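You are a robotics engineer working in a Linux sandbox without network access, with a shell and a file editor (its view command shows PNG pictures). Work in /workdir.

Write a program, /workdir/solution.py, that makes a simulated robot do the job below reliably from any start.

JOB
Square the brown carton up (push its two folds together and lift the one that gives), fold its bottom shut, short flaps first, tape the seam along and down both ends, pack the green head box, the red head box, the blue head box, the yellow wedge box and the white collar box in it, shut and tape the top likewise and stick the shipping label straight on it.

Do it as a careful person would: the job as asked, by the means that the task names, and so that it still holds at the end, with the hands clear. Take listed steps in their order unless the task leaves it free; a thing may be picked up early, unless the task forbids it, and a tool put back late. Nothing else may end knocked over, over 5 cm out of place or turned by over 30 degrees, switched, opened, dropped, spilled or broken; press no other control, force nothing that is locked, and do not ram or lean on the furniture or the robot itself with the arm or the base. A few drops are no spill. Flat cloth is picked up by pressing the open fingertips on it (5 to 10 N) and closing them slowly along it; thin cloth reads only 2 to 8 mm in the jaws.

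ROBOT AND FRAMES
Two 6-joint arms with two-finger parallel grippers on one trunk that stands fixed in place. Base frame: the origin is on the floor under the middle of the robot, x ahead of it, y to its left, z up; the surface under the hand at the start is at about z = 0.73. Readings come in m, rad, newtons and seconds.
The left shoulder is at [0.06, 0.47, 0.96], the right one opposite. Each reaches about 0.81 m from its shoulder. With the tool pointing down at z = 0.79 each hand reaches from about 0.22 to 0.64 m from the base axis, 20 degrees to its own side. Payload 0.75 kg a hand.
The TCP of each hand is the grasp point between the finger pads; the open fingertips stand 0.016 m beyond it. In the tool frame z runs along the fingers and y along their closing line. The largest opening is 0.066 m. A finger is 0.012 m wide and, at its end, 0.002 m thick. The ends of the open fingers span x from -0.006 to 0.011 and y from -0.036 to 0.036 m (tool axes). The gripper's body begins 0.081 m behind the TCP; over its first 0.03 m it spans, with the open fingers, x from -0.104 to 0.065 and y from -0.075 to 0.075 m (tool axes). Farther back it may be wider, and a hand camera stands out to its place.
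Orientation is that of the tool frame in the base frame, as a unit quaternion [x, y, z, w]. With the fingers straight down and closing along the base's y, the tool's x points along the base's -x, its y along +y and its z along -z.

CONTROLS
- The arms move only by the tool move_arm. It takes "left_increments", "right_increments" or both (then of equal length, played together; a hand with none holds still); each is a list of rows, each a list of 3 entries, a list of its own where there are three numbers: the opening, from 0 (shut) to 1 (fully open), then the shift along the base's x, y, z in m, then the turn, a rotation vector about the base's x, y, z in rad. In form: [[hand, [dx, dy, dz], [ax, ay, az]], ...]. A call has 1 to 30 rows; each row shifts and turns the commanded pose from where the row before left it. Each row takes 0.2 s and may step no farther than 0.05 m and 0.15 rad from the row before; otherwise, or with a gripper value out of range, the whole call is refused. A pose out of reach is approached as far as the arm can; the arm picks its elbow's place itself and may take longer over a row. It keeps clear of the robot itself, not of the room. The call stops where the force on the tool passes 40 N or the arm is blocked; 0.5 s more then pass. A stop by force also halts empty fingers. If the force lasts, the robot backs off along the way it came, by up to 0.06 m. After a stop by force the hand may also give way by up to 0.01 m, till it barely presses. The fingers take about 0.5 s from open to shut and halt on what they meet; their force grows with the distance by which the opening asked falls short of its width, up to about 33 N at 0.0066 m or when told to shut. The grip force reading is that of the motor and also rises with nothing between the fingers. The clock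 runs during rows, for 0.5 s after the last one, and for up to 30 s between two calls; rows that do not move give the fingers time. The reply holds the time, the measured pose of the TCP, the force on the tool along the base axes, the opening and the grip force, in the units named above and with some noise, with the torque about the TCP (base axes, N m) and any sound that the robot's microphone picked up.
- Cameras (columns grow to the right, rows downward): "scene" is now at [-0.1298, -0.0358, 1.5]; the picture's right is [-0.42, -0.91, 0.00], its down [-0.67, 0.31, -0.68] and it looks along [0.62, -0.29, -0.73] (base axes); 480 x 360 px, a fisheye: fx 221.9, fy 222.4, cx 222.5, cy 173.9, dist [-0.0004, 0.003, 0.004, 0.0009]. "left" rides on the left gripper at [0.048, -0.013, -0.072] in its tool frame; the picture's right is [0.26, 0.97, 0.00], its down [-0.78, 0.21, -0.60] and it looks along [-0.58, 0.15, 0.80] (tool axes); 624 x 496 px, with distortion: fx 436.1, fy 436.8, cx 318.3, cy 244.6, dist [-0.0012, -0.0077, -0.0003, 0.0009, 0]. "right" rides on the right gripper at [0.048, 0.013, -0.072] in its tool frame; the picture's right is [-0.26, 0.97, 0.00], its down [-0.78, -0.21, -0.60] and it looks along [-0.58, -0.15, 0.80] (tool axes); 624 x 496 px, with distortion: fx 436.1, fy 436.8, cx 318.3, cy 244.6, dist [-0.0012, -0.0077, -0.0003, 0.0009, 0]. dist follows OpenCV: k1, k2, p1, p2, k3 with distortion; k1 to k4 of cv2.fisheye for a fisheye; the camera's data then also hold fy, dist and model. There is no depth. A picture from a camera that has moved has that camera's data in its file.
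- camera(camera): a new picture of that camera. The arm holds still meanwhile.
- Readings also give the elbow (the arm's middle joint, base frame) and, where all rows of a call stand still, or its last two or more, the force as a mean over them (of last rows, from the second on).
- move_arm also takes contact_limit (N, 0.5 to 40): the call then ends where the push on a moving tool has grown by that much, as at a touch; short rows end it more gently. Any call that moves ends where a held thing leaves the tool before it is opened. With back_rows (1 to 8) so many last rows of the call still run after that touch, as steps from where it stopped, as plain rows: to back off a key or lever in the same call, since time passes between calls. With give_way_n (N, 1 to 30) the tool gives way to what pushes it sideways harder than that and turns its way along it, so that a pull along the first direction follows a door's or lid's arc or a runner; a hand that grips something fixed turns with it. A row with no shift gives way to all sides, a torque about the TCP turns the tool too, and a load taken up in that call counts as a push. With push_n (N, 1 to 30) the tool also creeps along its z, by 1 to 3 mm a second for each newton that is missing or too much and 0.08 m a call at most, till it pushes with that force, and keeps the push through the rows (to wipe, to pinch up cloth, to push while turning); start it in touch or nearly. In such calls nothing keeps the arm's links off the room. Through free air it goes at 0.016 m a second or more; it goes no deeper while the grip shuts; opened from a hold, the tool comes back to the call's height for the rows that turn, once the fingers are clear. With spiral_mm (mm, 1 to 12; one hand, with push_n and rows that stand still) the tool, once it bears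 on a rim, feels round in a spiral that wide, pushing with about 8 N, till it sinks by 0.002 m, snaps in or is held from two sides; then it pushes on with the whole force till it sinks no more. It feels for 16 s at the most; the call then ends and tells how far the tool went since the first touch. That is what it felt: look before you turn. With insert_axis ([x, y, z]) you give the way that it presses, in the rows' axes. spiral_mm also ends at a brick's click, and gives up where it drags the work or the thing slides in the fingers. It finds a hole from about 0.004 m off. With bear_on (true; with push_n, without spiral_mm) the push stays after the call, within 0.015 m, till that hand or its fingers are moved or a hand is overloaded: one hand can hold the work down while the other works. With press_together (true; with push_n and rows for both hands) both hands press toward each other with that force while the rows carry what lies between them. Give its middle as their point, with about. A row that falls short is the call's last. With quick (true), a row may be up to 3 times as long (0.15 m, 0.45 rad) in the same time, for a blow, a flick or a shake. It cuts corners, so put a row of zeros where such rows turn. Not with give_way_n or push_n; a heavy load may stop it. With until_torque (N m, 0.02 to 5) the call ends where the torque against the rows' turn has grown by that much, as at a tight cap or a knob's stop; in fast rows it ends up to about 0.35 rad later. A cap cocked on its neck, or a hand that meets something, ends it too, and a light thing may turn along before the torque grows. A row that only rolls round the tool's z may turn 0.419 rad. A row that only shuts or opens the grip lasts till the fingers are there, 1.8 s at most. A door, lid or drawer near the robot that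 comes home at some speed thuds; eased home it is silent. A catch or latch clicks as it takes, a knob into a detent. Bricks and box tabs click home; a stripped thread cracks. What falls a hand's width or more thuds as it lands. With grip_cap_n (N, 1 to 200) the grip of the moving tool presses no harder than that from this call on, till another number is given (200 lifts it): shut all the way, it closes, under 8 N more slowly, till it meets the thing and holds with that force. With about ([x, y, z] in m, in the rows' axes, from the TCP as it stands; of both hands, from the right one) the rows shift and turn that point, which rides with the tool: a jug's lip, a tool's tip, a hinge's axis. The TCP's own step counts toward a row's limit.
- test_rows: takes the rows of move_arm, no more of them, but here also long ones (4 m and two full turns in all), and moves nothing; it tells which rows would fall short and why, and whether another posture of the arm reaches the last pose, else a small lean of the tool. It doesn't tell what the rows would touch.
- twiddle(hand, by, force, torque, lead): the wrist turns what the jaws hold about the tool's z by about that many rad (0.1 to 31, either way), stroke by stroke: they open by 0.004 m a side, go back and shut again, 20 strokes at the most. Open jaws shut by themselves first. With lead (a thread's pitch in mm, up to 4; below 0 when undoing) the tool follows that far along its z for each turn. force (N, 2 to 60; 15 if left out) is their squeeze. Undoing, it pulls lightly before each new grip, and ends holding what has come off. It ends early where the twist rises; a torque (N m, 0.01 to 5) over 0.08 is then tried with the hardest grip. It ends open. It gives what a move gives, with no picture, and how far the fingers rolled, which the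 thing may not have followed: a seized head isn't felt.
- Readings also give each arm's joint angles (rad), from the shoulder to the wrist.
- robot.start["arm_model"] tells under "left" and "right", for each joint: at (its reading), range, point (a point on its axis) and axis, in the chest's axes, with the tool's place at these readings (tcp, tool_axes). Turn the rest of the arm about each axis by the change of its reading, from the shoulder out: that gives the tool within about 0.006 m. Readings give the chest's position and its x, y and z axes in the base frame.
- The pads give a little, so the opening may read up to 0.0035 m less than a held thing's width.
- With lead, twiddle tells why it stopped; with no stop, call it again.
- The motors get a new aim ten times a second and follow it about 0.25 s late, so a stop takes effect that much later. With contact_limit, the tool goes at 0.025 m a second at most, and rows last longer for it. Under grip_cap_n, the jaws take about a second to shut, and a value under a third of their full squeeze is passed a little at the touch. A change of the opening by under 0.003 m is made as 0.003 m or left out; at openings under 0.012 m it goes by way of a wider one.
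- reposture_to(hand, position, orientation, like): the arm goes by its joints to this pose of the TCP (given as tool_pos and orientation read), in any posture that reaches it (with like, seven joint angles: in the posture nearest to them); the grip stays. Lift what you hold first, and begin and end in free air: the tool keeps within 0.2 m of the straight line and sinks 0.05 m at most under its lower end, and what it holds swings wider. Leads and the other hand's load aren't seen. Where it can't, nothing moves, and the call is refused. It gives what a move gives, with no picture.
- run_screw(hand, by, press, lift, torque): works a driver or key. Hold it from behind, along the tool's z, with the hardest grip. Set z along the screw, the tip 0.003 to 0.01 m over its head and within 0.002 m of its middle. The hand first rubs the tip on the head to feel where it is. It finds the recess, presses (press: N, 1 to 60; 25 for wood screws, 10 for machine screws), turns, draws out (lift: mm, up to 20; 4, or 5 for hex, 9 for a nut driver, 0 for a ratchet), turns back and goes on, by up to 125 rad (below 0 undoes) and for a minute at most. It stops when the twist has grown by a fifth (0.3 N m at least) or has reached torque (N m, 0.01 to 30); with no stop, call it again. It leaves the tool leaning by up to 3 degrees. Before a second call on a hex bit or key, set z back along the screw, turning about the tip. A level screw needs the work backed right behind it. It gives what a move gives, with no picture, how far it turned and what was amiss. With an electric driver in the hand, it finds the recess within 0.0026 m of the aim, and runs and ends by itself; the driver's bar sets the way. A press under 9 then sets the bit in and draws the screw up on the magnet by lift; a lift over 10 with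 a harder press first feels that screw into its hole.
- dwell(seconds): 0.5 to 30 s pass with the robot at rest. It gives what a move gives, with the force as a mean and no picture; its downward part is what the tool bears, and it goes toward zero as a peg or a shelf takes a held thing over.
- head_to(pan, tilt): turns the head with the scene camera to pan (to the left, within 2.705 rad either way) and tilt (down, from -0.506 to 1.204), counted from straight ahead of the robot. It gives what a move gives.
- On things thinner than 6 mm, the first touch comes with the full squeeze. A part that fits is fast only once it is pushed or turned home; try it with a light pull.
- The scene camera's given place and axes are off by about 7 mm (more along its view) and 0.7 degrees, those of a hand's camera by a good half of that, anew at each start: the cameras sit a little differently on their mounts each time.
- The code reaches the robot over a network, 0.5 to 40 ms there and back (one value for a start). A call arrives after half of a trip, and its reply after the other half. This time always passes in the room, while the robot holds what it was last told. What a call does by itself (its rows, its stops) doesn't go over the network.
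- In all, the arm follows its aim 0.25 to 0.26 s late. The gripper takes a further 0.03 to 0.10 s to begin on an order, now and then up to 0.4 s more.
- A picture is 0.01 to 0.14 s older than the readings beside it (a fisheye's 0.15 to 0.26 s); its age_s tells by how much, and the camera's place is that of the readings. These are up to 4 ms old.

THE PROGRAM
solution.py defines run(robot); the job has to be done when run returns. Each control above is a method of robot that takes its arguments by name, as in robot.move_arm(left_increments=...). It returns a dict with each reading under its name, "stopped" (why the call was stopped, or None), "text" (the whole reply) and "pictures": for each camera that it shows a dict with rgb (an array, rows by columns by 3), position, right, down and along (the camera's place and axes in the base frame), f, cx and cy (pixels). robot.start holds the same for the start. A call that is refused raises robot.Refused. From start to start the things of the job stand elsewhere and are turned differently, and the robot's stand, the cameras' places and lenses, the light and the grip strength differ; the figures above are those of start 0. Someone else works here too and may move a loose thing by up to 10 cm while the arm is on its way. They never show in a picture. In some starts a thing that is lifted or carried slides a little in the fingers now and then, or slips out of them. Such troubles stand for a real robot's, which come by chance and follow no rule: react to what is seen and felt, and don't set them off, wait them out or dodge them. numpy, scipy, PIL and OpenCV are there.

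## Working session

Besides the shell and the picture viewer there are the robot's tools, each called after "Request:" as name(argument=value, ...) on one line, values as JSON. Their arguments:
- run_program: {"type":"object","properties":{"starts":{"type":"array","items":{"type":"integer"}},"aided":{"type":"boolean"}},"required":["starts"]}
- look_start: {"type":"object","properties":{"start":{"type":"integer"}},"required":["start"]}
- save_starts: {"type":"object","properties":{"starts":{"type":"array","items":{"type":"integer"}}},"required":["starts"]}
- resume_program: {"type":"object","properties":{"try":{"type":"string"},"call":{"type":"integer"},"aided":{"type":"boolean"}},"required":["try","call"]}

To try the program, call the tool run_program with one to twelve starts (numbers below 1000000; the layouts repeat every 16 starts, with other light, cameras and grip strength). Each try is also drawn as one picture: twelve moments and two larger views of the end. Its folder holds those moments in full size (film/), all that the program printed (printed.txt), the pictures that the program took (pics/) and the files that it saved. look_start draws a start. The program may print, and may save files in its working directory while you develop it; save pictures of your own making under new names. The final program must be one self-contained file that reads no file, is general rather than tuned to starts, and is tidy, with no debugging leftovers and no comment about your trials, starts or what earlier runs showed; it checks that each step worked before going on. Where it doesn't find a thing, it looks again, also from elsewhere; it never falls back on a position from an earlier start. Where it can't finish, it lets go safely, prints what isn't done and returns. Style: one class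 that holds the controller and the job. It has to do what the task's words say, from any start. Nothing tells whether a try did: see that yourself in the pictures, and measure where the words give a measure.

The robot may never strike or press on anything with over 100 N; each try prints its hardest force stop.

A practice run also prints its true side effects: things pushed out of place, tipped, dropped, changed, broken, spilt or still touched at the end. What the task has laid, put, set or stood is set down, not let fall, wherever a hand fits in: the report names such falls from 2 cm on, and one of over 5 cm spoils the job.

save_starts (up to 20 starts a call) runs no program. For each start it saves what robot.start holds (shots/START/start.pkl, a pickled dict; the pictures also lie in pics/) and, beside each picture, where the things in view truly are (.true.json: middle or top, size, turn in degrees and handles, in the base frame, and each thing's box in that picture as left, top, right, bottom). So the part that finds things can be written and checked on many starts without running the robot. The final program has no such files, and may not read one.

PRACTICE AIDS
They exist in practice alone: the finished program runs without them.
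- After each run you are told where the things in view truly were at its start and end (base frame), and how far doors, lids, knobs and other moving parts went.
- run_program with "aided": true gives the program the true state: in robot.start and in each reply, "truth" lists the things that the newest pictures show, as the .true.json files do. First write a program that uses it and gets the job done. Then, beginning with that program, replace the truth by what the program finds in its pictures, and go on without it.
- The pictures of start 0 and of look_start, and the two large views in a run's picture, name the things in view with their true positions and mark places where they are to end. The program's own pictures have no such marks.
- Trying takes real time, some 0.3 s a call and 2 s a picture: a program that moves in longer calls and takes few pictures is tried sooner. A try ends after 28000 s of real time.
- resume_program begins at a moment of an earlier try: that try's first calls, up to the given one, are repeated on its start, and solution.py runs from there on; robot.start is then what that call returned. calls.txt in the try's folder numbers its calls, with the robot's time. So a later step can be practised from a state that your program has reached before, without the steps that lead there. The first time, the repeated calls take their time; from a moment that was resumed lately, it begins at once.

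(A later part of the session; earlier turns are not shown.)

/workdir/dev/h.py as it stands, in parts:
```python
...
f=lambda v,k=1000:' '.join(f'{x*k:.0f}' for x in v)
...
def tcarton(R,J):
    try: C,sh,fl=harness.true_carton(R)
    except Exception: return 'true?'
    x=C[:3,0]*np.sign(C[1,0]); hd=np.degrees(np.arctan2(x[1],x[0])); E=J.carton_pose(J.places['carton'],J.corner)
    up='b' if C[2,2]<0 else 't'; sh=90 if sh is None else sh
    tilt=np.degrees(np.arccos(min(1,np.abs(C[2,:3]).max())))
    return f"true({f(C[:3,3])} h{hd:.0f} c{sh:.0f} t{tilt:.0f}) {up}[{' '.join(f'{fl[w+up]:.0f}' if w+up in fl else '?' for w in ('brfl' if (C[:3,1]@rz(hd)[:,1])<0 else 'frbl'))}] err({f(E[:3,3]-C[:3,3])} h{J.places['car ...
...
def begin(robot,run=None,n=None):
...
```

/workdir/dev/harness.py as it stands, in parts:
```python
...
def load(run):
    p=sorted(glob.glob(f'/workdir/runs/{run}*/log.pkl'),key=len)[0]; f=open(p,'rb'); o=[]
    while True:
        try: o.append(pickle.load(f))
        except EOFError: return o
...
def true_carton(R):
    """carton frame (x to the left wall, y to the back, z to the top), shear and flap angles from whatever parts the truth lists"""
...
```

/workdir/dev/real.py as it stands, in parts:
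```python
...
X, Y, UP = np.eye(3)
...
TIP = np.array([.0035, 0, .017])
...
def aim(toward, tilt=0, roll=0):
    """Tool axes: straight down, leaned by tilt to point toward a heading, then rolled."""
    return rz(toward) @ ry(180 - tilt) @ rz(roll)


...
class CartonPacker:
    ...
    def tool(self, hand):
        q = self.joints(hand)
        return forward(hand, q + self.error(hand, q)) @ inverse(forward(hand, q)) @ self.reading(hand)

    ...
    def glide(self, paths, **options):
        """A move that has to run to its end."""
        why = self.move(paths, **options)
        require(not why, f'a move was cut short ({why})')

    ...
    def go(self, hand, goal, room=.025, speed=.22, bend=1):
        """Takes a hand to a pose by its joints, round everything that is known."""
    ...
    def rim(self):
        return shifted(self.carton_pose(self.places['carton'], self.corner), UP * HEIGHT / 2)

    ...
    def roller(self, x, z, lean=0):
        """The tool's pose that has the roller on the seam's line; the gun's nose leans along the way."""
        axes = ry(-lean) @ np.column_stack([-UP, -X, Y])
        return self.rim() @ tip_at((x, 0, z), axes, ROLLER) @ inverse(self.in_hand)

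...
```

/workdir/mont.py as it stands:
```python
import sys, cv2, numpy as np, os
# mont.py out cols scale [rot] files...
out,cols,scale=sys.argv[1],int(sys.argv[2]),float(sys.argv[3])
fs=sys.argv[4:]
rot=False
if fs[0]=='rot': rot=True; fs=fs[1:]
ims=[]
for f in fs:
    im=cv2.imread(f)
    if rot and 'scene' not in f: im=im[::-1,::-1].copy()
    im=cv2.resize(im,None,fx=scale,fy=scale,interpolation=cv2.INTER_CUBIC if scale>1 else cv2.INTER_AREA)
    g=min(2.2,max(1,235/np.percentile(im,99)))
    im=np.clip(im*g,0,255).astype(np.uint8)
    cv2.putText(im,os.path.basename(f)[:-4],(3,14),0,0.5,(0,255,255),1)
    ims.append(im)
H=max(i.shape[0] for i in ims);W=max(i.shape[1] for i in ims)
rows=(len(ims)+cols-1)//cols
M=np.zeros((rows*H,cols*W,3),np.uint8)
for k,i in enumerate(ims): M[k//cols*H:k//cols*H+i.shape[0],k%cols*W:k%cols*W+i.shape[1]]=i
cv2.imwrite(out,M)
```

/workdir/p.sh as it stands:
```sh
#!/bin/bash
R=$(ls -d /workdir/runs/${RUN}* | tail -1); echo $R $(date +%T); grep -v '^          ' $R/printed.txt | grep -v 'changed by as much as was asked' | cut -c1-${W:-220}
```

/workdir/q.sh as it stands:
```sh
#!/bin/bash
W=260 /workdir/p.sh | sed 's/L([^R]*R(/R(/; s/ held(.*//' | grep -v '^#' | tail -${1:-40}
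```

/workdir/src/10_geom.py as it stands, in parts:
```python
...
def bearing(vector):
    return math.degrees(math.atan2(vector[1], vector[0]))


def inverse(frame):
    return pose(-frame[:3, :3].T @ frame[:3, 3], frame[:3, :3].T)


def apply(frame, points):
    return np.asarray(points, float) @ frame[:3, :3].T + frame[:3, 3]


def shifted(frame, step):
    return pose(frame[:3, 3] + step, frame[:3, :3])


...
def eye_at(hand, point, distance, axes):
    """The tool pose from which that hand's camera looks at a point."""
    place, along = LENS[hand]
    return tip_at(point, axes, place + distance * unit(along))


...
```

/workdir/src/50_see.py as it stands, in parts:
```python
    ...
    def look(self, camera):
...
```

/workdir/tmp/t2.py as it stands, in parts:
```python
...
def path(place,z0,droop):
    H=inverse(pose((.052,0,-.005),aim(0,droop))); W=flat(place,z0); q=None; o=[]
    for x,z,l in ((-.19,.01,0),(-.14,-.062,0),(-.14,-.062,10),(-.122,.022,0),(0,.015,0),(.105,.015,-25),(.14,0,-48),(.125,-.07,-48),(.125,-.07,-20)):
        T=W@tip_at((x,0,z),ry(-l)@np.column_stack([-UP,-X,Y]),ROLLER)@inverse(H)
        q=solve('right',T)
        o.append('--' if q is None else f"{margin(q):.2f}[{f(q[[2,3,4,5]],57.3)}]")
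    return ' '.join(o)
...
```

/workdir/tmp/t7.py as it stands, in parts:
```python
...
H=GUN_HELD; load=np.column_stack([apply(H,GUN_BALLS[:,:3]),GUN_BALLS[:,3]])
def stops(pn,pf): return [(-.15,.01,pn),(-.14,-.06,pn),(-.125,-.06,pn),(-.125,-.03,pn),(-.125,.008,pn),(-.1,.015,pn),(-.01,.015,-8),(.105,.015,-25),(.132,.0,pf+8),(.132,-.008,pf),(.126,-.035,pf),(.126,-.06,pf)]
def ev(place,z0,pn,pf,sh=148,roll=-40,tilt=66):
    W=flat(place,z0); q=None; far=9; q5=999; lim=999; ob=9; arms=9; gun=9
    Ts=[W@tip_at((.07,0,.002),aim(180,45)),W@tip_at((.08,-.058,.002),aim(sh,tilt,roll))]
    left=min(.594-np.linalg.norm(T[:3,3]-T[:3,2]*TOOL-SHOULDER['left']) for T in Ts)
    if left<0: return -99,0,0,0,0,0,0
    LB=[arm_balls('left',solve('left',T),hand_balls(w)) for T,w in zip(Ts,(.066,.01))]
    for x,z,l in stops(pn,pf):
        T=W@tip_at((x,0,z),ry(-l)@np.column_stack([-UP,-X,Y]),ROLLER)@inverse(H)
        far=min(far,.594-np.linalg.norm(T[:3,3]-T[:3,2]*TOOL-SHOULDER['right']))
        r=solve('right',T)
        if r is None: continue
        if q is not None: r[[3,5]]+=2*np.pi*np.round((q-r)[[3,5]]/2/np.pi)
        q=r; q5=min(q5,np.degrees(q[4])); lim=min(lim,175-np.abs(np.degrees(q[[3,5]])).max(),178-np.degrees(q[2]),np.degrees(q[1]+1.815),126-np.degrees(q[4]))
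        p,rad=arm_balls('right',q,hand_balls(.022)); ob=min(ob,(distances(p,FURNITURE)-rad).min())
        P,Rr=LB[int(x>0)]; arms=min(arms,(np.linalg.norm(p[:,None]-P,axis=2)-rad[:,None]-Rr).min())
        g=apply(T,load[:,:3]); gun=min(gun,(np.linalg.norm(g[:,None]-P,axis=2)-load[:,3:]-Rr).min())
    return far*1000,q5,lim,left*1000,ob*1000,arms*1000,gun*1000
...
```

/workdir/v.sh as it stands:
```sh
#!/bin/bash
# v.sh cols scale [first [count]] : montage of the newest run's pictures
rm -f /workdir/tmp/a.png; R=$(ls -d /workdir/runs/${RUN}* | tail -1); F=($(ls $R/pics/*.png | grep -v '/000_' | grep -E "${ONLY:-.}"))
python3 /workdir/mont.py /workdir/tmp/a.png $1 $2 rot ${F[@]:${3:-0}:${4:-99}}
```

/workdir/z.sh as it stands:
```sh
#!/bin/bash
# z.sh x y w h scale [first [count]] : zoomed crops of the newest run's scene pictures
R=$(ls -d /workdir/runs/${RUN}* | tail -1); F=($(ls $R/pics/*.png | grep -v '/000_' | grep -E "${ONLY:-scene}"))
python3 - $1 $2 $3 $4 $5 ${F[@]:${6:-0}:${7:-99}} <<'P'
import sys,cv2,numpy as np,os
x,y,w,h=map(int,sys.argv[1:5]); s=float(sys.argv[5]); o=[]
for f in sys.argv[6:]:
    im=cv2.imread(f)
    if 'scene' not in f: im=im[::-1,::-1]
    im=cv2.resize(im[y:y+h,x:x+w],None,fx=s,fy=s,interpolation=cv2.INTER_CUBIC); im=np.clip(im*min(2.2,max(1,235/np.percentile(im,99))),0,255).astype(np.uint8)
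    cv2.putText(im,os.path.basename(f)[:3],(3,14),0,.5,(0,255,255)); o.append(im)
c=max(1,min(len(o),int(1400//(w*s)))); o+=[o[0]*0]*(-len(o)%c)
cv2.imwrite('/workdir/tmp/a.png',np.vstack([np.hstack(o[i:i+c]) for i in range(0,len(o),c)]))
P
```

```bash
cd /workdir; ./q.sh; ./v.sh 2 0.9 2
```

```text
/workdir/runs/072_start1 15:54:03
245 see gun roller(-156 -5 14) psi-7 ax(-2 100 -2) est-true(1 1 -1)
== gun seen @245 t=412.9 real=25
249 (-0.14, -0.062, -7) R(342 -385 1023) e(2 3 5) F(0 1 -1) w22 | roller(-135 -6 -56) psi-7 ax(-2 100 -2) est-true(-0 2 -1)
251 (-0.125, -0.062, -7) R(335 -368 1019) e(-2 5 0) F(0 -6 -6) w24 | roller(-127 1 -61) psi-11 ax(0 100 -0) est-true(16 2 0)
   [253] heard rip
253 (-0.125, 0.008, -7) R(334 -364 1089) e(-3 9 1) F(1 -0 -7) w24 | roller(-122 -2 9) psi-10 ax(-2 100 -2) est-true(17 6 0)
254 (-0.1, 0.022, -7) R(333 -352 1103) e(-0 -3 0) F(-1 -2 -7) w22 | roller(-107 -6 21) psi-9 ax(2 100 -3) est-true(5 8 1)
   [256] heard rip
256 (-0.1, 0.015, -7) R(334 -348 1100) e(1 1 4) F(2 1 13) w22 | roller(-104 -3 16) psi-9 ax(-3 100 -2) est-true(5 -1 2)
   [257] heard rip, rip
257 (-0.01, 0.015) R(322 -284 1096) e(1 -3 3) F(-1 -4 7) w22 | roller(-12 5 16) psi-0 ax(-3 100 2) est-true(-0 -7 1)
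== half @260 t=437.0 real=83
   [261] heard rip, rip, rip
261 (0.105, 0.015, -25) R(289 -97 1089) e(1 -4 -1) F(0 -5 3) w22 | roller(93 10 17) psi-28 ax(3 100 4) est-true(8 -9 -3)
   [262] heard rip
262 (0.132, -0.008, -52) R(269 5 1030) e(-0 -2 2) F(1 -8 -5) w22 | roller(132 10 -9) psi-51 ax(5 100 -0) est-true(2 -5 -3)
== over @263 t=447.2 real=105
   [264] heard rip
264 (0.125, -0.009, -53) R(270 4 1024) e(-0 1 -1) F(-0 13 -3) w22 | roller(129 10 -14) psi-52 ax(5 100 0) est-true(-2 -6 2)
265 (0.125, -0.025, -54) R(271 3 1009) e(1 -1 2) F(-1 2 -2) w22 | roller(131 11 -30) psi-51 ax(6 100 -0) est-true(-6 -7 5)
266 (0.125, -0.06, -55) R(271 6 970) e(1 -1 1) F(0 2 -2) w23 | roller(130 11 -66) psi-53 ax(7 100 0) est-true(-6 -6 5)
== down @266 t=450.9 real=113
267 (0.16, 0.0, -35) R(272 -6 1062) e(-0 3 -3) F(1 8 -3) w23 | roller(173 8 -9) psi-32 ax(4 100 2) est-true(-8 -5 3)
268 (0.15, 0.04, -20) R(281 -60 1116) e(-1 3 -3) F(1 7 -2) w22 | roller(162 1 33) psi-18 ax(3 100 -2) est-true(-7 2 1)
269 (0.12, 0.08, -10) R(293 -120 1159) e(-0 3 -2) F(0 5 -3) w22 | roller(131 4 75) psi-8 ax(-0 100 -0) est-true(-7 0 -0)
== taped @270 t=460.6 real=131
   [271] heard snap
274 laid R(389 -651 742) e(5 -1 3) F(1 0 1) w22 | roller(-513 -136 -145) psi-86 ax(-0 -2 100) est-true(3 18 -77)
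279 see 0.93 true(285 -235 854 h108 c87 t0) b[? 96 ? ?] err(-1 1 -0 h-0) est c95 [53 92 53 92]
== end @283 t=493.4 real=173
```

View /workdir/tmp/a.png

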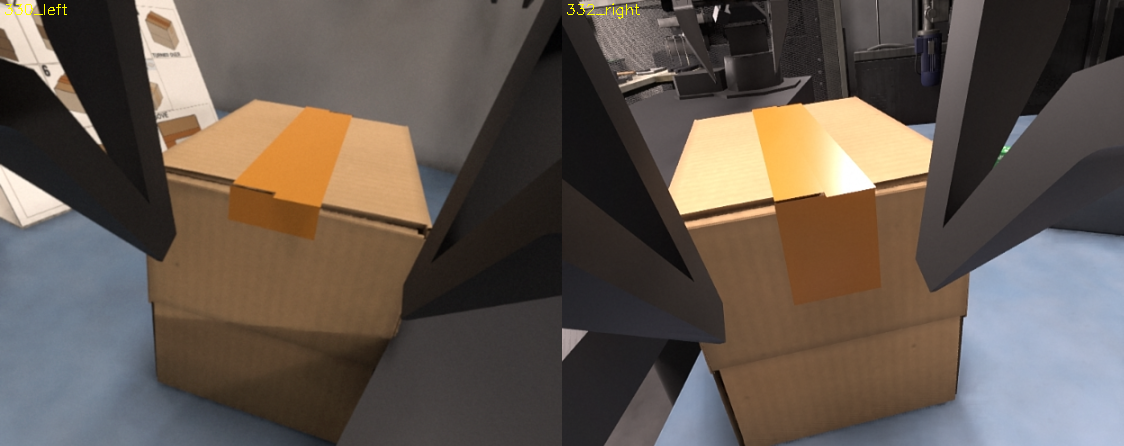

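```bash
cd /workdir/tmp; cat > tc.py <<'P'
import sys; sys.path.insert(0,'/workdir/dev')
from h import *
run=sys.argv[1]; a,b=map(int,sys.argv[2:4])
for n,name,kw,r in load(run):
    if a<=n<=b and 'truth' in r:
        class T:
            def T(s): return {t['name']:t for t in r['truth']}
        try:
            C,sh,fl=harness.true_carton(T()); x=C[:3,0]*np.sign(C[1,0]); print(n,name[:6],f(C[:3,3]),f'h{bearing(x):.1f} t{np.degrees(np.arccos(min(1,np.abs(C[2,:3]).max()))):.1f}',{k:round(v) for k,v in fl.items()},'L',f(r.get('left_wrist_force',[]),1),'R',f(r.get('right_wrist_force',[]),1),r.get('heard',''))
        except Exception as e: print(n,name,'?')
P
python3 tc.py 072 245 275
```

```text
245 camera 294 -243 854 h100.1 t0.1 {'fb': 53, 'rb': 97, 'bb': 53, 'lb': 95, 'lt': 0} L  R  
246 move_a 294 -243 854 h100.1 t0.1 {'fb': 53, 'rb': 97, 'bb': 53, 'lb': 95, 'lt': 0} L 1 -1 2 R -1 -0 -5 
247 move_a 294 -243 854 h100.1 t0.1 {'fb': 53, 'rb': 97, 'bb': 53, 'lb': 95, 'lt': 0} L -1 1 1 R -1 -0 -6 
248 move_a 294 -245 854 h100.3 t0.1 {'fb': 90, 'ft': 1, 'rb': 97, 'bb': 90, 'lb': 95, 'lt': 0} L -1 5 22 R -2 0 -6 
249 move_a 294 -245 854 h100.4 t0.1 {'fb': 90, 'rb': 97, 'bb': 90, 'lb': 95, 'lt': 0} L -1 2 21 R 0 1 -1 
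250 move_a 294 -245 854 h100.4 t0.1 {'fb': 90, 'rb': 97, 'bb': 90, 'lb': 95, 'lt': 0} L -0 2 22 R 2 1 -2 
251 move_a 294 -245 854 h100.4 t0.1 {'fb': 90, 'rb': 97, 'bb': 90, 'lb': 95, 'lt': 0} L -1 4 22 R 0 -6 -6 
252 dwell 294 -245 854 h100.4 t0.1 {'fb': 90, 'rb': 97, 'bb': 90, 'lb': 95, 'lt': 0} L -1 2 20 R 0 -6 -6 
253 move_a 294 -245 854 h100.4 t0.1 {'fb': 90, 'ft': 1, 'rb': 97, 'bb': 90, 'lb': 95, 'lt': 0} L 0 2 20 R 1 -0 -7 rip
254 move_a 294 -245 854 h100.4 t0.1 {'fb': 90, 'ft': 1, 'rb': 97, 'bb': 90, 'lb': 95, 'lt': 0} L -1 1 20 R -1 -2 -7 
255 move_a 294 -245 854 h100.4 t0.1 {'fb': 90, 'ft': 1, 'rb': 97, 'bb': 90, 'lb': 95, 'lt': 0} L -0 1 20 R -1 -3 -6 
256 move_a 294 -245 854 h100.4 t0.1 {'fb': 90, 'ft': 1, 'rb': 97, 'bb': 90, 'lb': 95, 'lt': 0} L -0 -0 18 R 2 1 13 rip
257 move_a 294 -245 854 h100.4 t0.1 {'fb': 90, 'ft': 1, 'rb': 97, 'bb': 90, 'lb': 95, 'lt': 0} L 0 2 20 R -1 -4 7 rip, rip
258 move_a 294 -245 854 h100.4 t0.1 {'fb': 90, 'ft': 1, 'rb': 97, 'bb': 90, 'lb': 95, 'lt': 0} L -1 -0 -3 R -0 -3 6 
259 move_a 294 -245 854 h100.4 t0.1 {'fb': 90, 'rb': 97, 'bb': 90, 'lb': 95, 'lt': 0} L -4 6 0 R 0 -3 6 
260 move_a 295 -245 854 h100.2 t0.1 {'fb': 90, 'ft': 0, 'rb': 97, 'bb': 90, 'lb': 95, 'lt': 0} L 2 4 23 R 1 -2 5 
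261 move_a 295 -244 854 h100.3 t0.2 {'fb': 90, 'ft': 0, 'rb': 97, 'bb': 90, 'lb': 95, 'lt': 0} L 0 2 22 R 0 -5 3 rip, rip, rip
262 move_a 300 -244 858 h100.9 t2.6 {'fb': 90, 'ft': 0, 'rb': 97, 'bb': 90, 'lb': 95, 'lt': 0} L -3 4 19 R 1 -8 -5 rip
263 move_a 300 -244 858 h101.0 t2.5 {'fb': 90, 'ft': 0, 'rb': 97, 'bb': 90, 'lb': 95, 'lt': 0} L -2 4 20 R -0 -8 -6 
264 move_a 300 -245 858 h101.2 t2.6 {'fb': 90, 'ft': 0, 'rb': 97, 'bb': 90, 'lb': 95, 'lt': 0} L -0 2 20 R -0 13 -3 rip
265 move_a 301 -245 858 h101.2 t2.6 {'fb': 90, 'ft': 0, 'rb': 97, 'bb': 90, 'lb': 95, 'lt': 0} L -1 3 20 R -1 2 -2 
266 move_a 301 -245 858 h101.4 t2.7 {'fb': 90, 'ft': 0, 'rb': 97, 'bb': 90, 'lb': 95, 'lt': 0} L -1 3 20 R 0 2 -2 
267 move_a 301 -245 858 h101.3 t2.5 {'fb': 90, 'ft': 0, 'rb': 97, 'bb': 90, 'lb': 95, 'lt': 0} L -1 3 20 R 1 8 -3 
268 move_a 301 -245 858 h101.4 t2.6 {'fb': 90, 'ft': 0, 'rb': 97, 'bb': 90, 'lb': 95, 'lt': 0} L -1 3 21 R 1 7 -2 
269 move_a 301 -245 858 h101.4 t2.6 {'fb': 90, 'ft': 0, 'rb': 97, 'bb': 90, 'lb': 95, 'lt': 0} L -1 3 19 R 0 5 -3 
270 move_a 293 -248 908 h101.0 t5.3 {'fb': 90, 'rb': 97, 'bb': 90, 'lb': 95, 'lt': 0} L 1 -1 -2 R 0 5 -2 
271 move_a 285 -235 854 h108.1 t0.1 {'fb': 90, 'rb': 96, 'bb': 90, 'lb': 95, 'lt': 0} L 1 -3 -2 R -0 1 -2 snap
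272 move_a 285 -235 854 h108.1 t0.1 {'fb': 90, 'rb': 96, 'bb': 90, 'lb': 95, 'lt': 0} L 2 -2 -2 R 0 -1 -3 
273 move_a 285 -235 854 h108.1 t0.1 {'fb': 90, 'rb': 96, 'bb': 90, 'lb': 95, 'lt': 0} L 2 -2 -1 R -0 -0 -3 
274 move_a 285 -235 854 h108.1 t0.1 {'fb': 90, 'rb': 96, 'bb': 90, 'lb': 95, 'lt': 0} L 2 -1 -1 R 1 0 1 
275 move_a 285 -235 854 h108.1 t0.1 {'fb': 90, 'rb': 96, 'bb': 90, 'lb': 95, 'lt': 0} L 1 -2 -2 R 1 -0 1 
```

```bash
cd /workdir; cat > dev/x.py <<'P'
from h import *
def run(robot):
    R,J,mark,rep=begin(robot,'072_start1',263)
    along=J.rim()[:3,0]
    def roll(*stops,push=0*UP,wait=0):
        J.glide({'right':[J.roller(*s) for s in stops]},speed=.03,push={'right':push},wait=wait); rep(str(stops[-1]),['right'])
    roll((.125,-.009,-54),push=-along*9)
    for z in (-.022,-.035,-.048,-.058): roll((.125,z,-55),push=-along*9)
    mark('down')
    for l in (-46,-38,-30,-22):
        if 'snap' not in J.sounds: roll((.125,-.055,l),push=-along*9)
    roll((.15,-.05,-30)); roll((.15,.04,-20)); roll((.12,.13,-10))
    W=J.rim(); J.grip['left']=1; J.glide({'left':shifted(J.goal['left'],UP*.06)}); J.go('right',J.roller(-.155,.08,-4))
    J.go('left',eye_at('left',apply(W,(.11,0,-.02)),.2,W[:3,:3]@aim(180,25))); J.look('left')
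P
python3 dev/dr.py | tail -3
```

```text
dry ok 30.9

tight go:806 right 0.01 [  19.  -46.  120.  -13.   52. -175.]
```

Request:
resume_program(try="072_start1", call=263, aided=true)

```text
start 1: the program ran to its end; ended at 480 s after 16 calls; force stops 0; side effects: order gun is still touched; picture: runs/073_start1/film.png
truly, at the start (base frame, m): brown carton middle [0.399, -0.112, 0.732], turned -81.0 degrees; green head box middle [0.565, 0.11, 0.745], turned -137.0 degrees; brown carton inside top [0.357, -0.118, 0.808], turned -81.0 degrees; red head box middle [0.257, 0.096, 0.746], turned 177.0 degrees; blue head box middle [0.283, 0.256, 0.747], turned -116.0 degrees; yellow wedge box middle [0.432, 0.091, 0.745], turned -81.0 degrees; white collar box middle [0.49, 0.265, 0.744], turned -105.0 degrees; shipping label middle [0.575, -0.041, 0.805], turned -110.0 degrees; brown carton back wall middle [0.423, -0.26, 0.741], turned to 178.0 degrees (shut 90.0, open 0.0); brown carton back bottom flap middle [0.338, -0.273, 0.741], turned to 0.0 degrees (shut 90.0, open 0.0); brown carton front bottom flap middle [0.314, -0.125, 0.732], turned to 0.0 degrees (shut 90.0, open 0.0); brown carton left wall middle [0.393, -0.077, 0.738], turned to 2.0 degrees (shut 90.0, open 0.0); brown carton left bottom flap middle [0.312, -0.09, 0.738], turned to 0.0 degrees (shut 90.0, open 0.0); brown carton back top flap middle [0.508, -0.246, 0.741], turned to 0.0 degrees (shut 90.0, open 0.0); brown carton front top flap middle [0.484, -0.098, 0.732], turned to 0.0 degrees (shut 90.0, open 0.0); brown carton left top flap middle [0.475, -0.064, 0.738], turned to 0.0 degrees (shut 90.0, open 0.0)
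truly, at the end (base frame, m): brown carton middle [0.223, -0.269, 0.854], turned -71.0 degrees; brown carton inside top [0.296, -0.244, 0.896], turned -71.0 degrees; red head box middle [0.349, 0.185, 0.746], turned -150.0 degrees; blue head box middle [0.283, 0.256, 0.747], turned -116.0 degrees; yellow wedge box middle [0.448, 0.16, 0.745], turned -120.0 degrees; white collar box middle [0.49, 0.265, 0.744], turned -105.0 degrees; shipping label middle [0.575, -0.041, 0.805], turned -110.0 degrees; red tape gun middle [0.33, -0.434, 1.123], turned -62.0 degrees; brown carton left wall middle [0.26, -0.141, 0.854], turned to 87.5 degrees (shut 90.0, open 0.0); brown carton left bottom flap middle [0.271, -0.178, 0.895], turned to 94.6 degrees (shut 90.0, open 0.0); brown carton left top flap middle [0.26, -0.141, 0.772], turned to 0.0 degrees (shut 90.0, open 0.0); brown carton front bottom flap middle [0.259, -0.256, 0.902], turned to 90.4 degrees (shut 90.0, open 0.0); brown carton back bottom flap middle [0.334, -0.237, 0.902], turned to 90.2 degrees (shut 90.0, open 0.0); brown carton back wall middle [0.37, -0.225, 0.854], turned to 92.5 degrees (shut 90.0, open 0.0); brown carton back top flap middle [0.37, -0.225, 0.768], turned to 0.9 degrees (shut 90.0, open 0.0); brown carton front top flap middle [0.224, -0.269, 0.768], turned to 1.0 degrees (shut 90.0, open 0.0)
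truly, parts that move: brown carton back wall turns from 90 (shut) to 0 (open) degrees: 178 at the start, 92.5 to 178 on the way, 92.5 at the end; brown carton back bottom flap turns from 90 (shut) to 0 (open) degrees: 0 at the start, 0 to 90.5 on the way, 90.2 at the end; brown carton front bottom flap turns from 90 (shut) to 0 (open) degrees: 0 at the start, 0 to 90.5 on the way, 90.4 at the end; brown carton left wall turns from 90 (shut) to 0 (open) degrees: 2 at the start, 2 to 87.5 on the way, 87.5 at the end; brown carton left bottom flap turns from 90 (shut) to 0 (open) degrees: 0 at the start, 0 to 95.4 on the way, 94.6 at the end; brown carton back top flap turns from 90 (shut) to 0 (open) degrees: 0 at the start, -0.7 to 4.5 on the way, 0.9 at the end; brown carton front top flap turns from 90 (shut) to 0 (open) degrees: 0 at the start, 0 to 1.1 on the way, 1 at the end; brown carton left top flap turns from 90 (shut) to 0 (open) degrees: 0 at the start, 0 to 0 on the way, 0 at the end
4 | roller(132 10 -69) psi-41 ax(13 99 -0) est-true(-17 -8 13) held(46 -4 -7 a-1 -34 8)
270 (0.125, -0.055, -38) R(279 -37 1006) e(2 -1 0) F(-2 13 -0) w24 | roller(138 8 -64) psi-33 ax(9 100 -0) est-true(-18 -6 10) held(46 -4 -6 a0 -35 8)
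271 (0.125, -0.055, -30) R(283 -58 1019) e(2 -0 3) F(-2 13 2) w25 | roller(148 6 -57) psi-23 ax(10 100 -0) est-true(-24 -5 7) held(47 -4 -6 a-0 -35 9)
272 (0.125, -0.055, -22) R(290 -82 1031) e(5 -0 8) F(0 12 5) w25 | roller(157 7 -49) psi-12 ax(13 99 3) est-true(-35 -11 3) held(48 -3 -5 a-1 -32 12)
273 (0.15, -0.05, -30) R(277 -32 1020) e(0 1 -0) F(-1 -6 -4) w23 | roller(172 -1 -59) psi-24 ax(6 100 -2) est-true(-16 3 5) held(47 -2 -5 a1 -38 6)
274 (0.15, 0.04, -20) R(281 -61 1115) e(-1 2 -4) F(-0 0 -6) w23 | roller(167 0 30) psi-16 ax(6 100 -2) est-true(-12 4 3) held(46 -1 -5 a-0 -38 5)
   [275] heard snap
275 (0.12, 0.13, -10) R(291 -121 1207) e(-1 2 -4) F(0 1 -6) w22 | roller(129 4 121) psi-9 ax(6 100 0) est-true(-5 1 2) held(46 -1 -5 a-0 -38 2)
                                                                                                                                                                                                                                                                                                                                                                                                                                                                                                                                                                                                                                                                                                                                                                                                                                                                                                                                                                                                                                                                                                                                                                                                                                                                                                                                                                                                                                                                                                                                                            .
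```

```bash
cd /workdir; ./q.sh; ./v.sh 2 0.9; cd tmp; python3 tc.py 073 263 290 | cut -c1-40
```

```text
/workdir/runs/073_start1 15:59:19
   [264] heard rip
264 (0.125, -0.009, -54) R(274 0 1024) e(4 -4 1) F(-1 4 -2) w24 | roller(129 10 -18) psi-50 ax(10 100 -2) est-true(-10 -6 10)
265 (0.125, -0.022, -55) R(275 1 1009) e(5 -5 1) F(-1 5 -1) w24 | roller(131 11 -33) psi-50 ax(11 99 -2) est-true(-13 -8 13)
266 (0.125, -0.035, -55) R(276 2 995) e(6 -5 -0) F(-1 3 -1) w24 | roller(130 10 -47) psi-50 ax(11 99 -2) est-true(-12 -7 13)
267 (0.125, -0.048, -55) R(276 2 982) e(6 -5 0) F(0 3 -1) w24 | roller(130 10 -60) psi-50 ax(11 99 -2) est-true(-12 -7 13)
268 (0.125, -0.058, -55) R(276 1 971) e(6 -5 -0) F(-0 4 -2) w24 | roller(130 10 -70) psi-50 ax(12 99 -2) est-true(-12 -8 12)
== down @268 t=453.5 real=14
269 (0.125, -0.055, -46) R(280 -20 989) e(7 -6 -4) F(-1 11 -3) w24 | roller(132 10 -69) psi-41 ax(13 99 -0) est-true(-17 -8 13)
270 (0.125, -0.055, -38) R(279 -37 1006) e(2 -1 0) F(-2 13 -0) w24 | roller(138 8 -64) psi-33 ax(9 100 -0) est-true(-18 -6 10)
271 (0.125, -0.055, -30) R(283 -58 1019) e(2 -0 3) F(-2 13 2) w25 | roller(148 6 -57) psi-23 ax(10 100 -0) est-true(-24 -5 7)
272 (0.125, -0.055, -22) R(290 -82 1031) e(5 -0 8) F(0 12 5) w25 | roller(157 7 -49) psi-12 ax(13 99 3) est-true(-35 -11 3)
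273 (0.15, -0.05, -30) R(277 -32 1020) e(0 1 -0) F(-1 -6 -4) w23 | roller(172 -1 -59) psi-24 ax(6 100 -2) est-true(-16 3 5)
274 (0.15, 0.04, -20) R(281 -61 1115) e(-1 2 -4) F(-0 0 -6) w23 | roller(167 0 30) psi-16 ax(6 100 -2) est-true(-12 4 3)
   [275] heard snap
275 (0.12, 0.13, -10) R(291 -121 1207) e(-1 2 -4) F(0 1 -6) w22 | roller(129 4 121) psi-9 ax(6 100 0) est-true(-5 1 2)
264 move_a 301 -245 858 h101.2 t2.6 {'fb
265 move_a 301 -245 858 h101.4 t2.7 {'fb
266 move_a 301 -245 858 h101.4 t2.7 {'fb
267 move_a 301 -245 858 h101.5 t2.7 {'fb
268 move_a 302 -245 858 h101.7 t2.6 {'fb
269 move_a 302 -245 858 h101.9 t2.7 {'fb
270 move_a 303 -246 858 h102.2 t2.7 {'fb
271 move_a 304 -246 854 h102.3 t0.1 {'fb
272 move_a 303 -246 854 h102.3 t0.2 {'fb
273 move_a 303 -246 858 h102.5 t2.6 {'fb
274 move_a 303 -246 858 h102.5 t2.6 {'fb
275 move_a 303 -246 858 h102.6 t2.5 {'fb
276 move_a 316 -244 887 h102.8 t5.6 {'fb
277 move_a 297 -247 854 h109.1 t0.1 {'fb
278 move_a 297 -247 854 h109.1 t0.1 {'fb
279 camera 297 -247 854 h109.2 t0.1 {'fb
```

View /workdir/tmp/a.png

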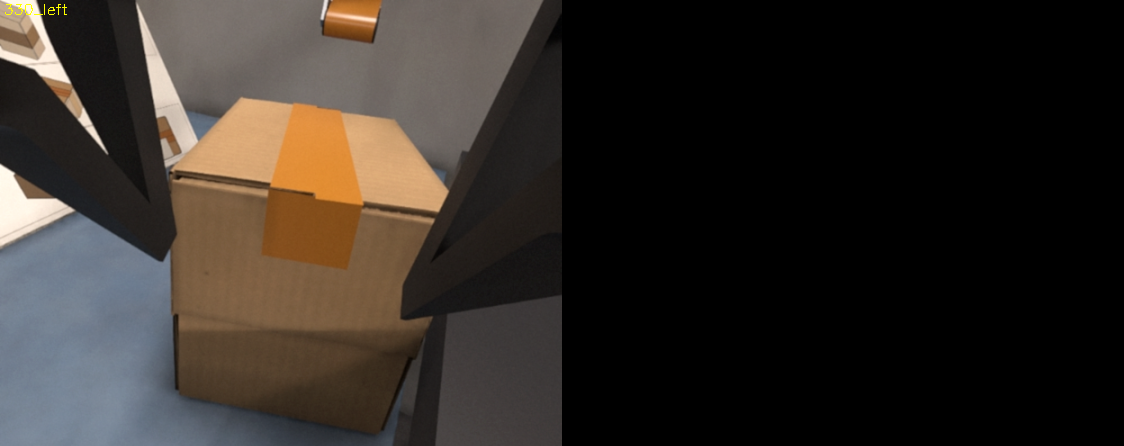

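```bash
cd /workdir; cat > dev/x.py <<'P'
from h import *
def run(robot):
    R,J,mark,rep=begin(robot,'073_start1',268)
    along=J.rim()[:3,0]; W=J.rim()
    def roll(*stops,push=0*UP,wait=0):
        J.glide({'right':[J.roller(*s) for s in stops]},speed=.05,push={'right':push},wait=wait); rep(str(stops[-1]),['right'])
    roll((.15,-.05,-45),(.15,.04,-20),(.12,.13,-10),(-.05,.13,-5))
    J.look('scene'); J.look('left')
    for k in range(3):
        J.glide({'left':shifted(J.goal['left'],UP*.015)},wait=2); print(R.n,tcarton(R,J),f(apply(inverse(W)@J.tool('left'),TIP))); J.look('scene')
    J.look('left')
P
python3 dev/dr.py | tail -3
```

```text
dry ok 14.3
```

Request:
resume_program(try="073_start1", call=268, aided=true)

```text
start 1: the program ran to its end; ended at 470 s after 11 calls; force stops 0; side effects: order gun is still touched; picture: runs/074_start1/film.png
truly, at the start (base frame, m): brown carton middle [0.399, -0.112, 0.732], turned -81.0 degrees; green head box middle [0.565, 0.11, 0.745], turned -137.0 degrees; brown carton inside top [0.357, -0.118, 0.808], turned -81.0 degrees; red head box middle [0.257, 0.096, 0.746], turned 177.0 degrees; blue head box middle [0.283, 0.256, 0.747], turned -116.0 degrees; yellow wedge box middle [0.432, 0.091, 0.745], turned -81.0 degrees; white collar box middle [0.49, 0.265, 0.744], turned -105.0 degrees; shipping label middle [0.575, -0.041, 0.805], turned -110.0 degrees; brown carton back wall middle [0.423, -0.26, 0.741], turned to 178.0 degrees (shut 90.0, open 0.0); brown carton back bottom flap middle [0.338, -0.273, 0.741], turned to 0.0 degrees (shut 90.0, open 0.0); brown carton front bottom flap middle [0.314, -0.125, 0.732], turned to 0.0 degrees (shut 90.0, open 0.0); brown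 carton left wall middle [0.393, -0.077, 0.738], turned to 2.0 degrees (shut 90.0, open 0.0); brown carton left bottom flap middle [0.312, -0.09, 0.738], turned to 0.0 degrees (shut 90.0, open 0.0); brown carton back top flap middle [0.508, -0.246, 0.741], turned to 0.0 degrees (shut 90.0, open 0.0); brown carton front top flap middle [0.484, -0.098, 0.732], turned to 0.0 degrees (shut 90.0, open 0.0); brown carton left top flap middle [0.475, -0.064, 0.738], turned to 0.0 degrees (shut 90.0, open 0.0)
truly, at the end (base frame, m): brown carton middle [0.209, -0.265, 0.854], turned -75.0 degrees; green head box middle [0.551, 0.11, 0.745], turned 150.0 degrees; brown carton inside top [0.283, -0.245, 0.896], turned -75.0 degrees; red head box middle [0.349, 0.185, 0.746], turned -150.0 degrees; blue head box middle [0.283, 0.256, 0.747], turned -116.0 degrees; yellow wedge box middle [0.448, 0.16, 0.745], turned -120.0 degrees; white collar box middle [0.49, 0.265, 0.744], turned -105.0 degrees; shipping label middle [0.575, -0.041, 0.805], turned -110.0 degrees; red tape gun middle [0.309, -0.328, 1.169], turned -78.0 degrees; brown carton left bottom flap middle [0.263, -0.177, 0.895], turned to 95.1 degrees (shut 90.0, open 0.0); brown carton back bottom flap middle [0.322, -0.241, 0.902], turned to 90.2 degrees (shut 90.0, open 0.0); brown carton back wall middle [0.359, -0.231, 0.854], turned to 92.6 degrees (shut 90.0, open 0.0); brown carton left wall middle [0.255, -0.14, 0.854], turned to 87.4 degrees (shut 90.0, open 0.0); brown carton front bottom flap middle [0.246, -0.255, 0.902], turned to 90.4 degrees (shut 90.0, open 0.0); brown carton right bottom flap middle [0.306, -0.319, 0.894], turned to 96.4 degrees (shut 90.0, open 0.0); brown carton left top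 flap middle [0.255, -0.14, 0.772], turned to 0.0 degrees (shut 90.0, open 0.0)
truly, parts that move: brown carton back wall turns from 90 (shut) to 0 (open) degrees: 178 at the start, 92.6 to 178 on the way, 92.6 at the end; brown carton back bottom flap turns from 90 (shut) to 0 (open) degrees: 0 at the start, 0 to 90.4 on the way, 90.2 at the end; brown carton front bottom flap turns from 90 (shut) to 0 (open) degrees: 0 at the start, 0 to 90.4 on the way, 90.4 at the end; brown carton left wall turns from 90 (shut) to 0 (open) degrees: 2 at the start, 2 to 87.4 on the way, 87.4 at the end; brown carton left bottom flap turns from 90 (shut) to 0 (open) degrees: 0 at the start, 0 to 95.4 on the way, 95.1 at the end; brown carton back top flap turns from 90 (shut) to 0 (open) degrees: 0 at the start, 0 to 1.2 on the way, 1.2 at the end; brown carton front top flap turns from 90 (shut) to 0 (open) degrees: 0 at the start, 0 to 0.6 on the way, 0.6 at the end; brown carton left top flap turns from 90 (shut) to 0 (open) degrees: 0 at the start, 0 to 0 on the way, 0 at the end
   [269] heard snap
270 (-0.05, 0.13, -5) R(324 -303 1209) e(-1 2 -2) F(-0 3 -2) w22 | roller(-46 9 122) psi-5 ax(1 100 -0) est-true(0 1 2) held(45 -1 -4 a1 -38 -0)
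273 true(298 -247 867 h102 c87 t6) b[90 ? 90 95] err(-5 4 -13 h-2) est c93 [53 92 53 92] 82 -64 13
275 true(284 -248 854 h105 c87 t0) b[90 ? 90 95] err(9 5 -0 h-5) est c93 [53 92 53 92] 82 -63 30
277 true(284 -248 854 h105 c87 t0) b[90 ? 90 95] err(9 5 -0 h-5) est c93 [53 92 53 92] 81 -63 47
                                                                                                                                                                                                                                                                                                                                                                                                                                                                                                                                                                                                                                                                                                                                                                                                                                                                                                                                                                                                                                                                                                                                                                                                                                                                                                                                                                                                                                                                                                                                                            .
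```

```bash
cd /workdir; ./q.sh; ./z.sh 130 90 110 100 3.1; mv tmp/a.png tmp/b.png; ONLY=left ./v.sh 2 1.09; python3 -c "
import cv2,numpy as np
a,b=cv2.imread('tmp/a.png'),cv2.imread('tmp/b.png'); w=max(a.shape[1],b.shape[1]); p=lambda i:np.pad(i,((0,0),(0,w-i.shape[1]),(0,0)))
cv2.imwrite('tmp/a.png',np.vstack([p(a),p(b)]))"
```

```text
/workdir/runs/074_start1 16:01:56
   [269] heard snap
270 (-0.05, 0.13, -5) R(324 -303 1209) e(-1 2 -2) F(-0 3 -2) w22 | roller(-46 9 122) psi-5 ax(1 100 -0) est-true(0 1 2)
273 true(298 -247 867 h102 c87 t6) b[90 ? 90 95] err(-5 4 -13 h-2) est c93 [53 92 53 92] 82 -64 13
275 true(284 -248 854 h105 c87 t0) b[90 ? 90 95] err(9 5 -0 h-5) est c93 [53 92 53 92] 82 -63 30
277 true(284 -248 854 h105 c87 t0) b[90 ? 90 95] err(9 5 -0 h-5) est c93 [53 92 53 92] 81 -63 47
```

View /workdir/tmp/a.png

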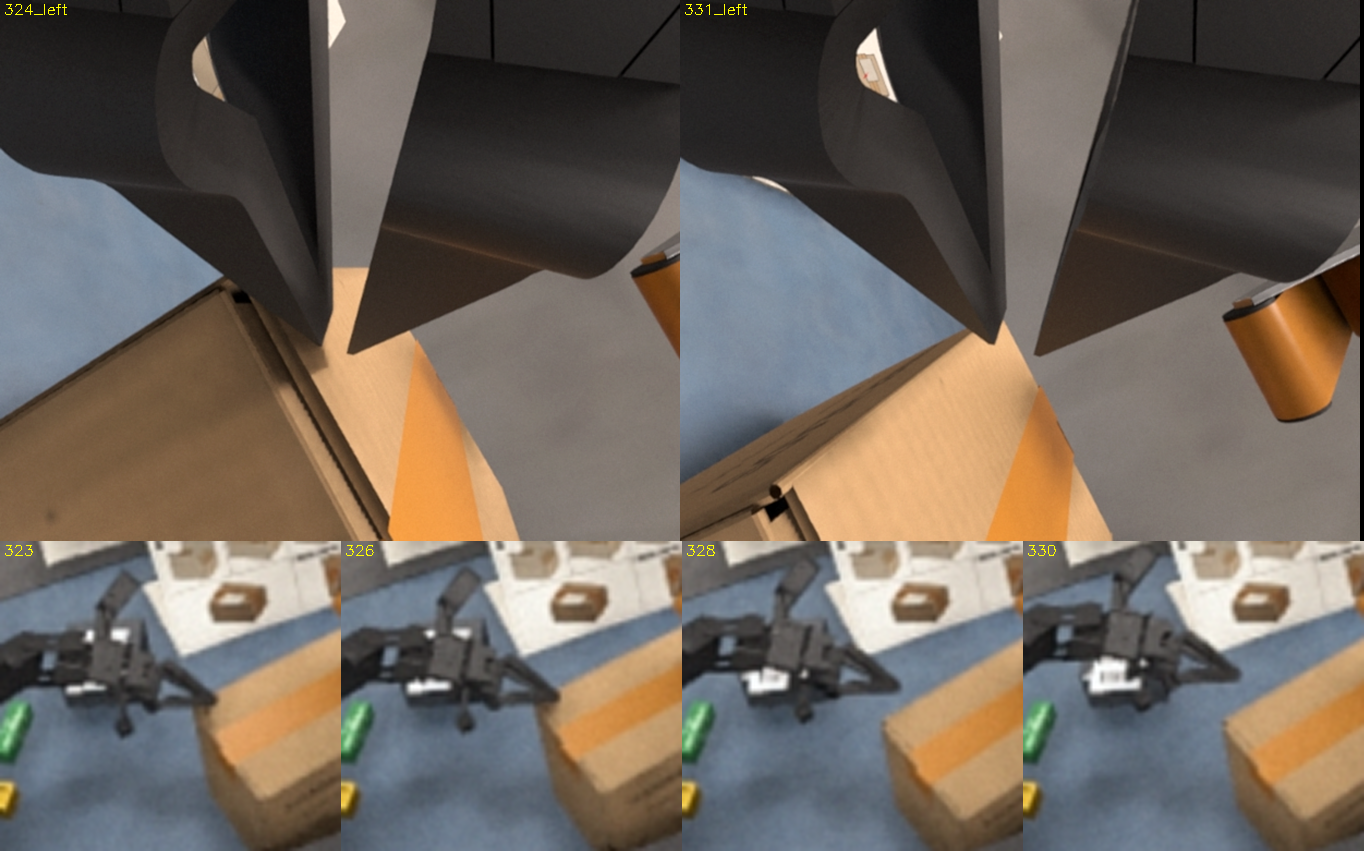

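```bash
cd /workdir/tmp; sed -i 's/def ev(place,z0,pn,pf,sh=148,roll=-40,tilt=66)/def ev(place,z0,pn,pf,sh=148,roll=-40,tilt=66,tip=(.08,-.058,.002))/; s/tip_at((.08,-.058,.002),aim(sh/tip_at(tip,aim(sh/; s/(.105,.015,-25),(.132,.0,pf+8)/(.05,.015,-25),(.08,.015,-36),(.105,.015,-46),(.125,.008,pf+3)/' t7.py; python3 - <<'P'
from t7 import *
res=[]
for sh in (144,148,152,156):
  for tilt in (50,54,58,62):
    for roll in (-20,-35,-50,-65,-80):
        slope=cos(tilt)*.927-sin(tilt)*(.375*abs(sin(roll))+.15*cos(roll))
        e=ev((.292,-.245,100),.902,-7,-55,sh,roll,tilt,(.088,-.056,.004)); e2=ev((.305,-.235,101),.828,-7,-55,sh,roll,tilt,(.088,-.056,.004))
        if e[0]>-99 and e2[0]>-99: res.append((min(slope/.15,e[3]/20,e2[3]/20,(e[6]+3)/10,e[5]/20),sh,tilt,roll,round(slope,2),np.round(e),np.round(e2)))
for r in sorted(res,key=lambda r:-r[0])[:10]: print(*r)
P
```

```text
0.9950189573706318 148 58 -65 0.15 [23. 34. 19. 24. 44. 57.  9.] [29. 21. 21. 32. 26. 57.  9.]
0.9509450049176971 144 62 -20 0.2 [23. 34. 19. 19. 44. 45. 10.] [29. 21. 21. 25. 26. 45. 10.]
0.9299859985302138 148 54 -65 0.22 [23. 34. 19. 19. 44. 52.  8.] [29. 21. 21. 28. 26. 52.  8.]
0.9119710978344772 144 62 -35 0.14 [23. 34. 19. 18. 44. 50. 11.] [29. 21. 21. 24. 26. 50. 11.]
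0.862224793506693 148 58 -80 0.16 [23. 34. 19. 25. 44. 55.  6.] [29. 21. 21. 32. 26. 55.  6.]
0.787336751854275 148 58 -50 0.17 [23. 34. 19. 25. 44. 57.  5.] [29. 21. 21. 32. 26. 57.  5.]
0.7596943371016602 148 62 -35 0.14 [23. 34. 19. 30. 44. 46.  5.] [29. 21. 21. 36. 26. 46.  5.]
0.7180294990435154 144 58 -20 0.26 [23. 34. 19. 14. 44. 45.  7.] [29. 21. 21. 22. 26. 45.  7.]
0.6887610830367374 144 58 -35 0.2 [23. 34. 19. 14. 44. 52.  8.] [29. 21. 21. 21. 26. 52.  8.]
0.6687185682683117 144 58 -50 0.17 [23. 34. 19. 13. 44. 59. 11.] [29. 21. 21. 21. 26. 59. 11.]
```

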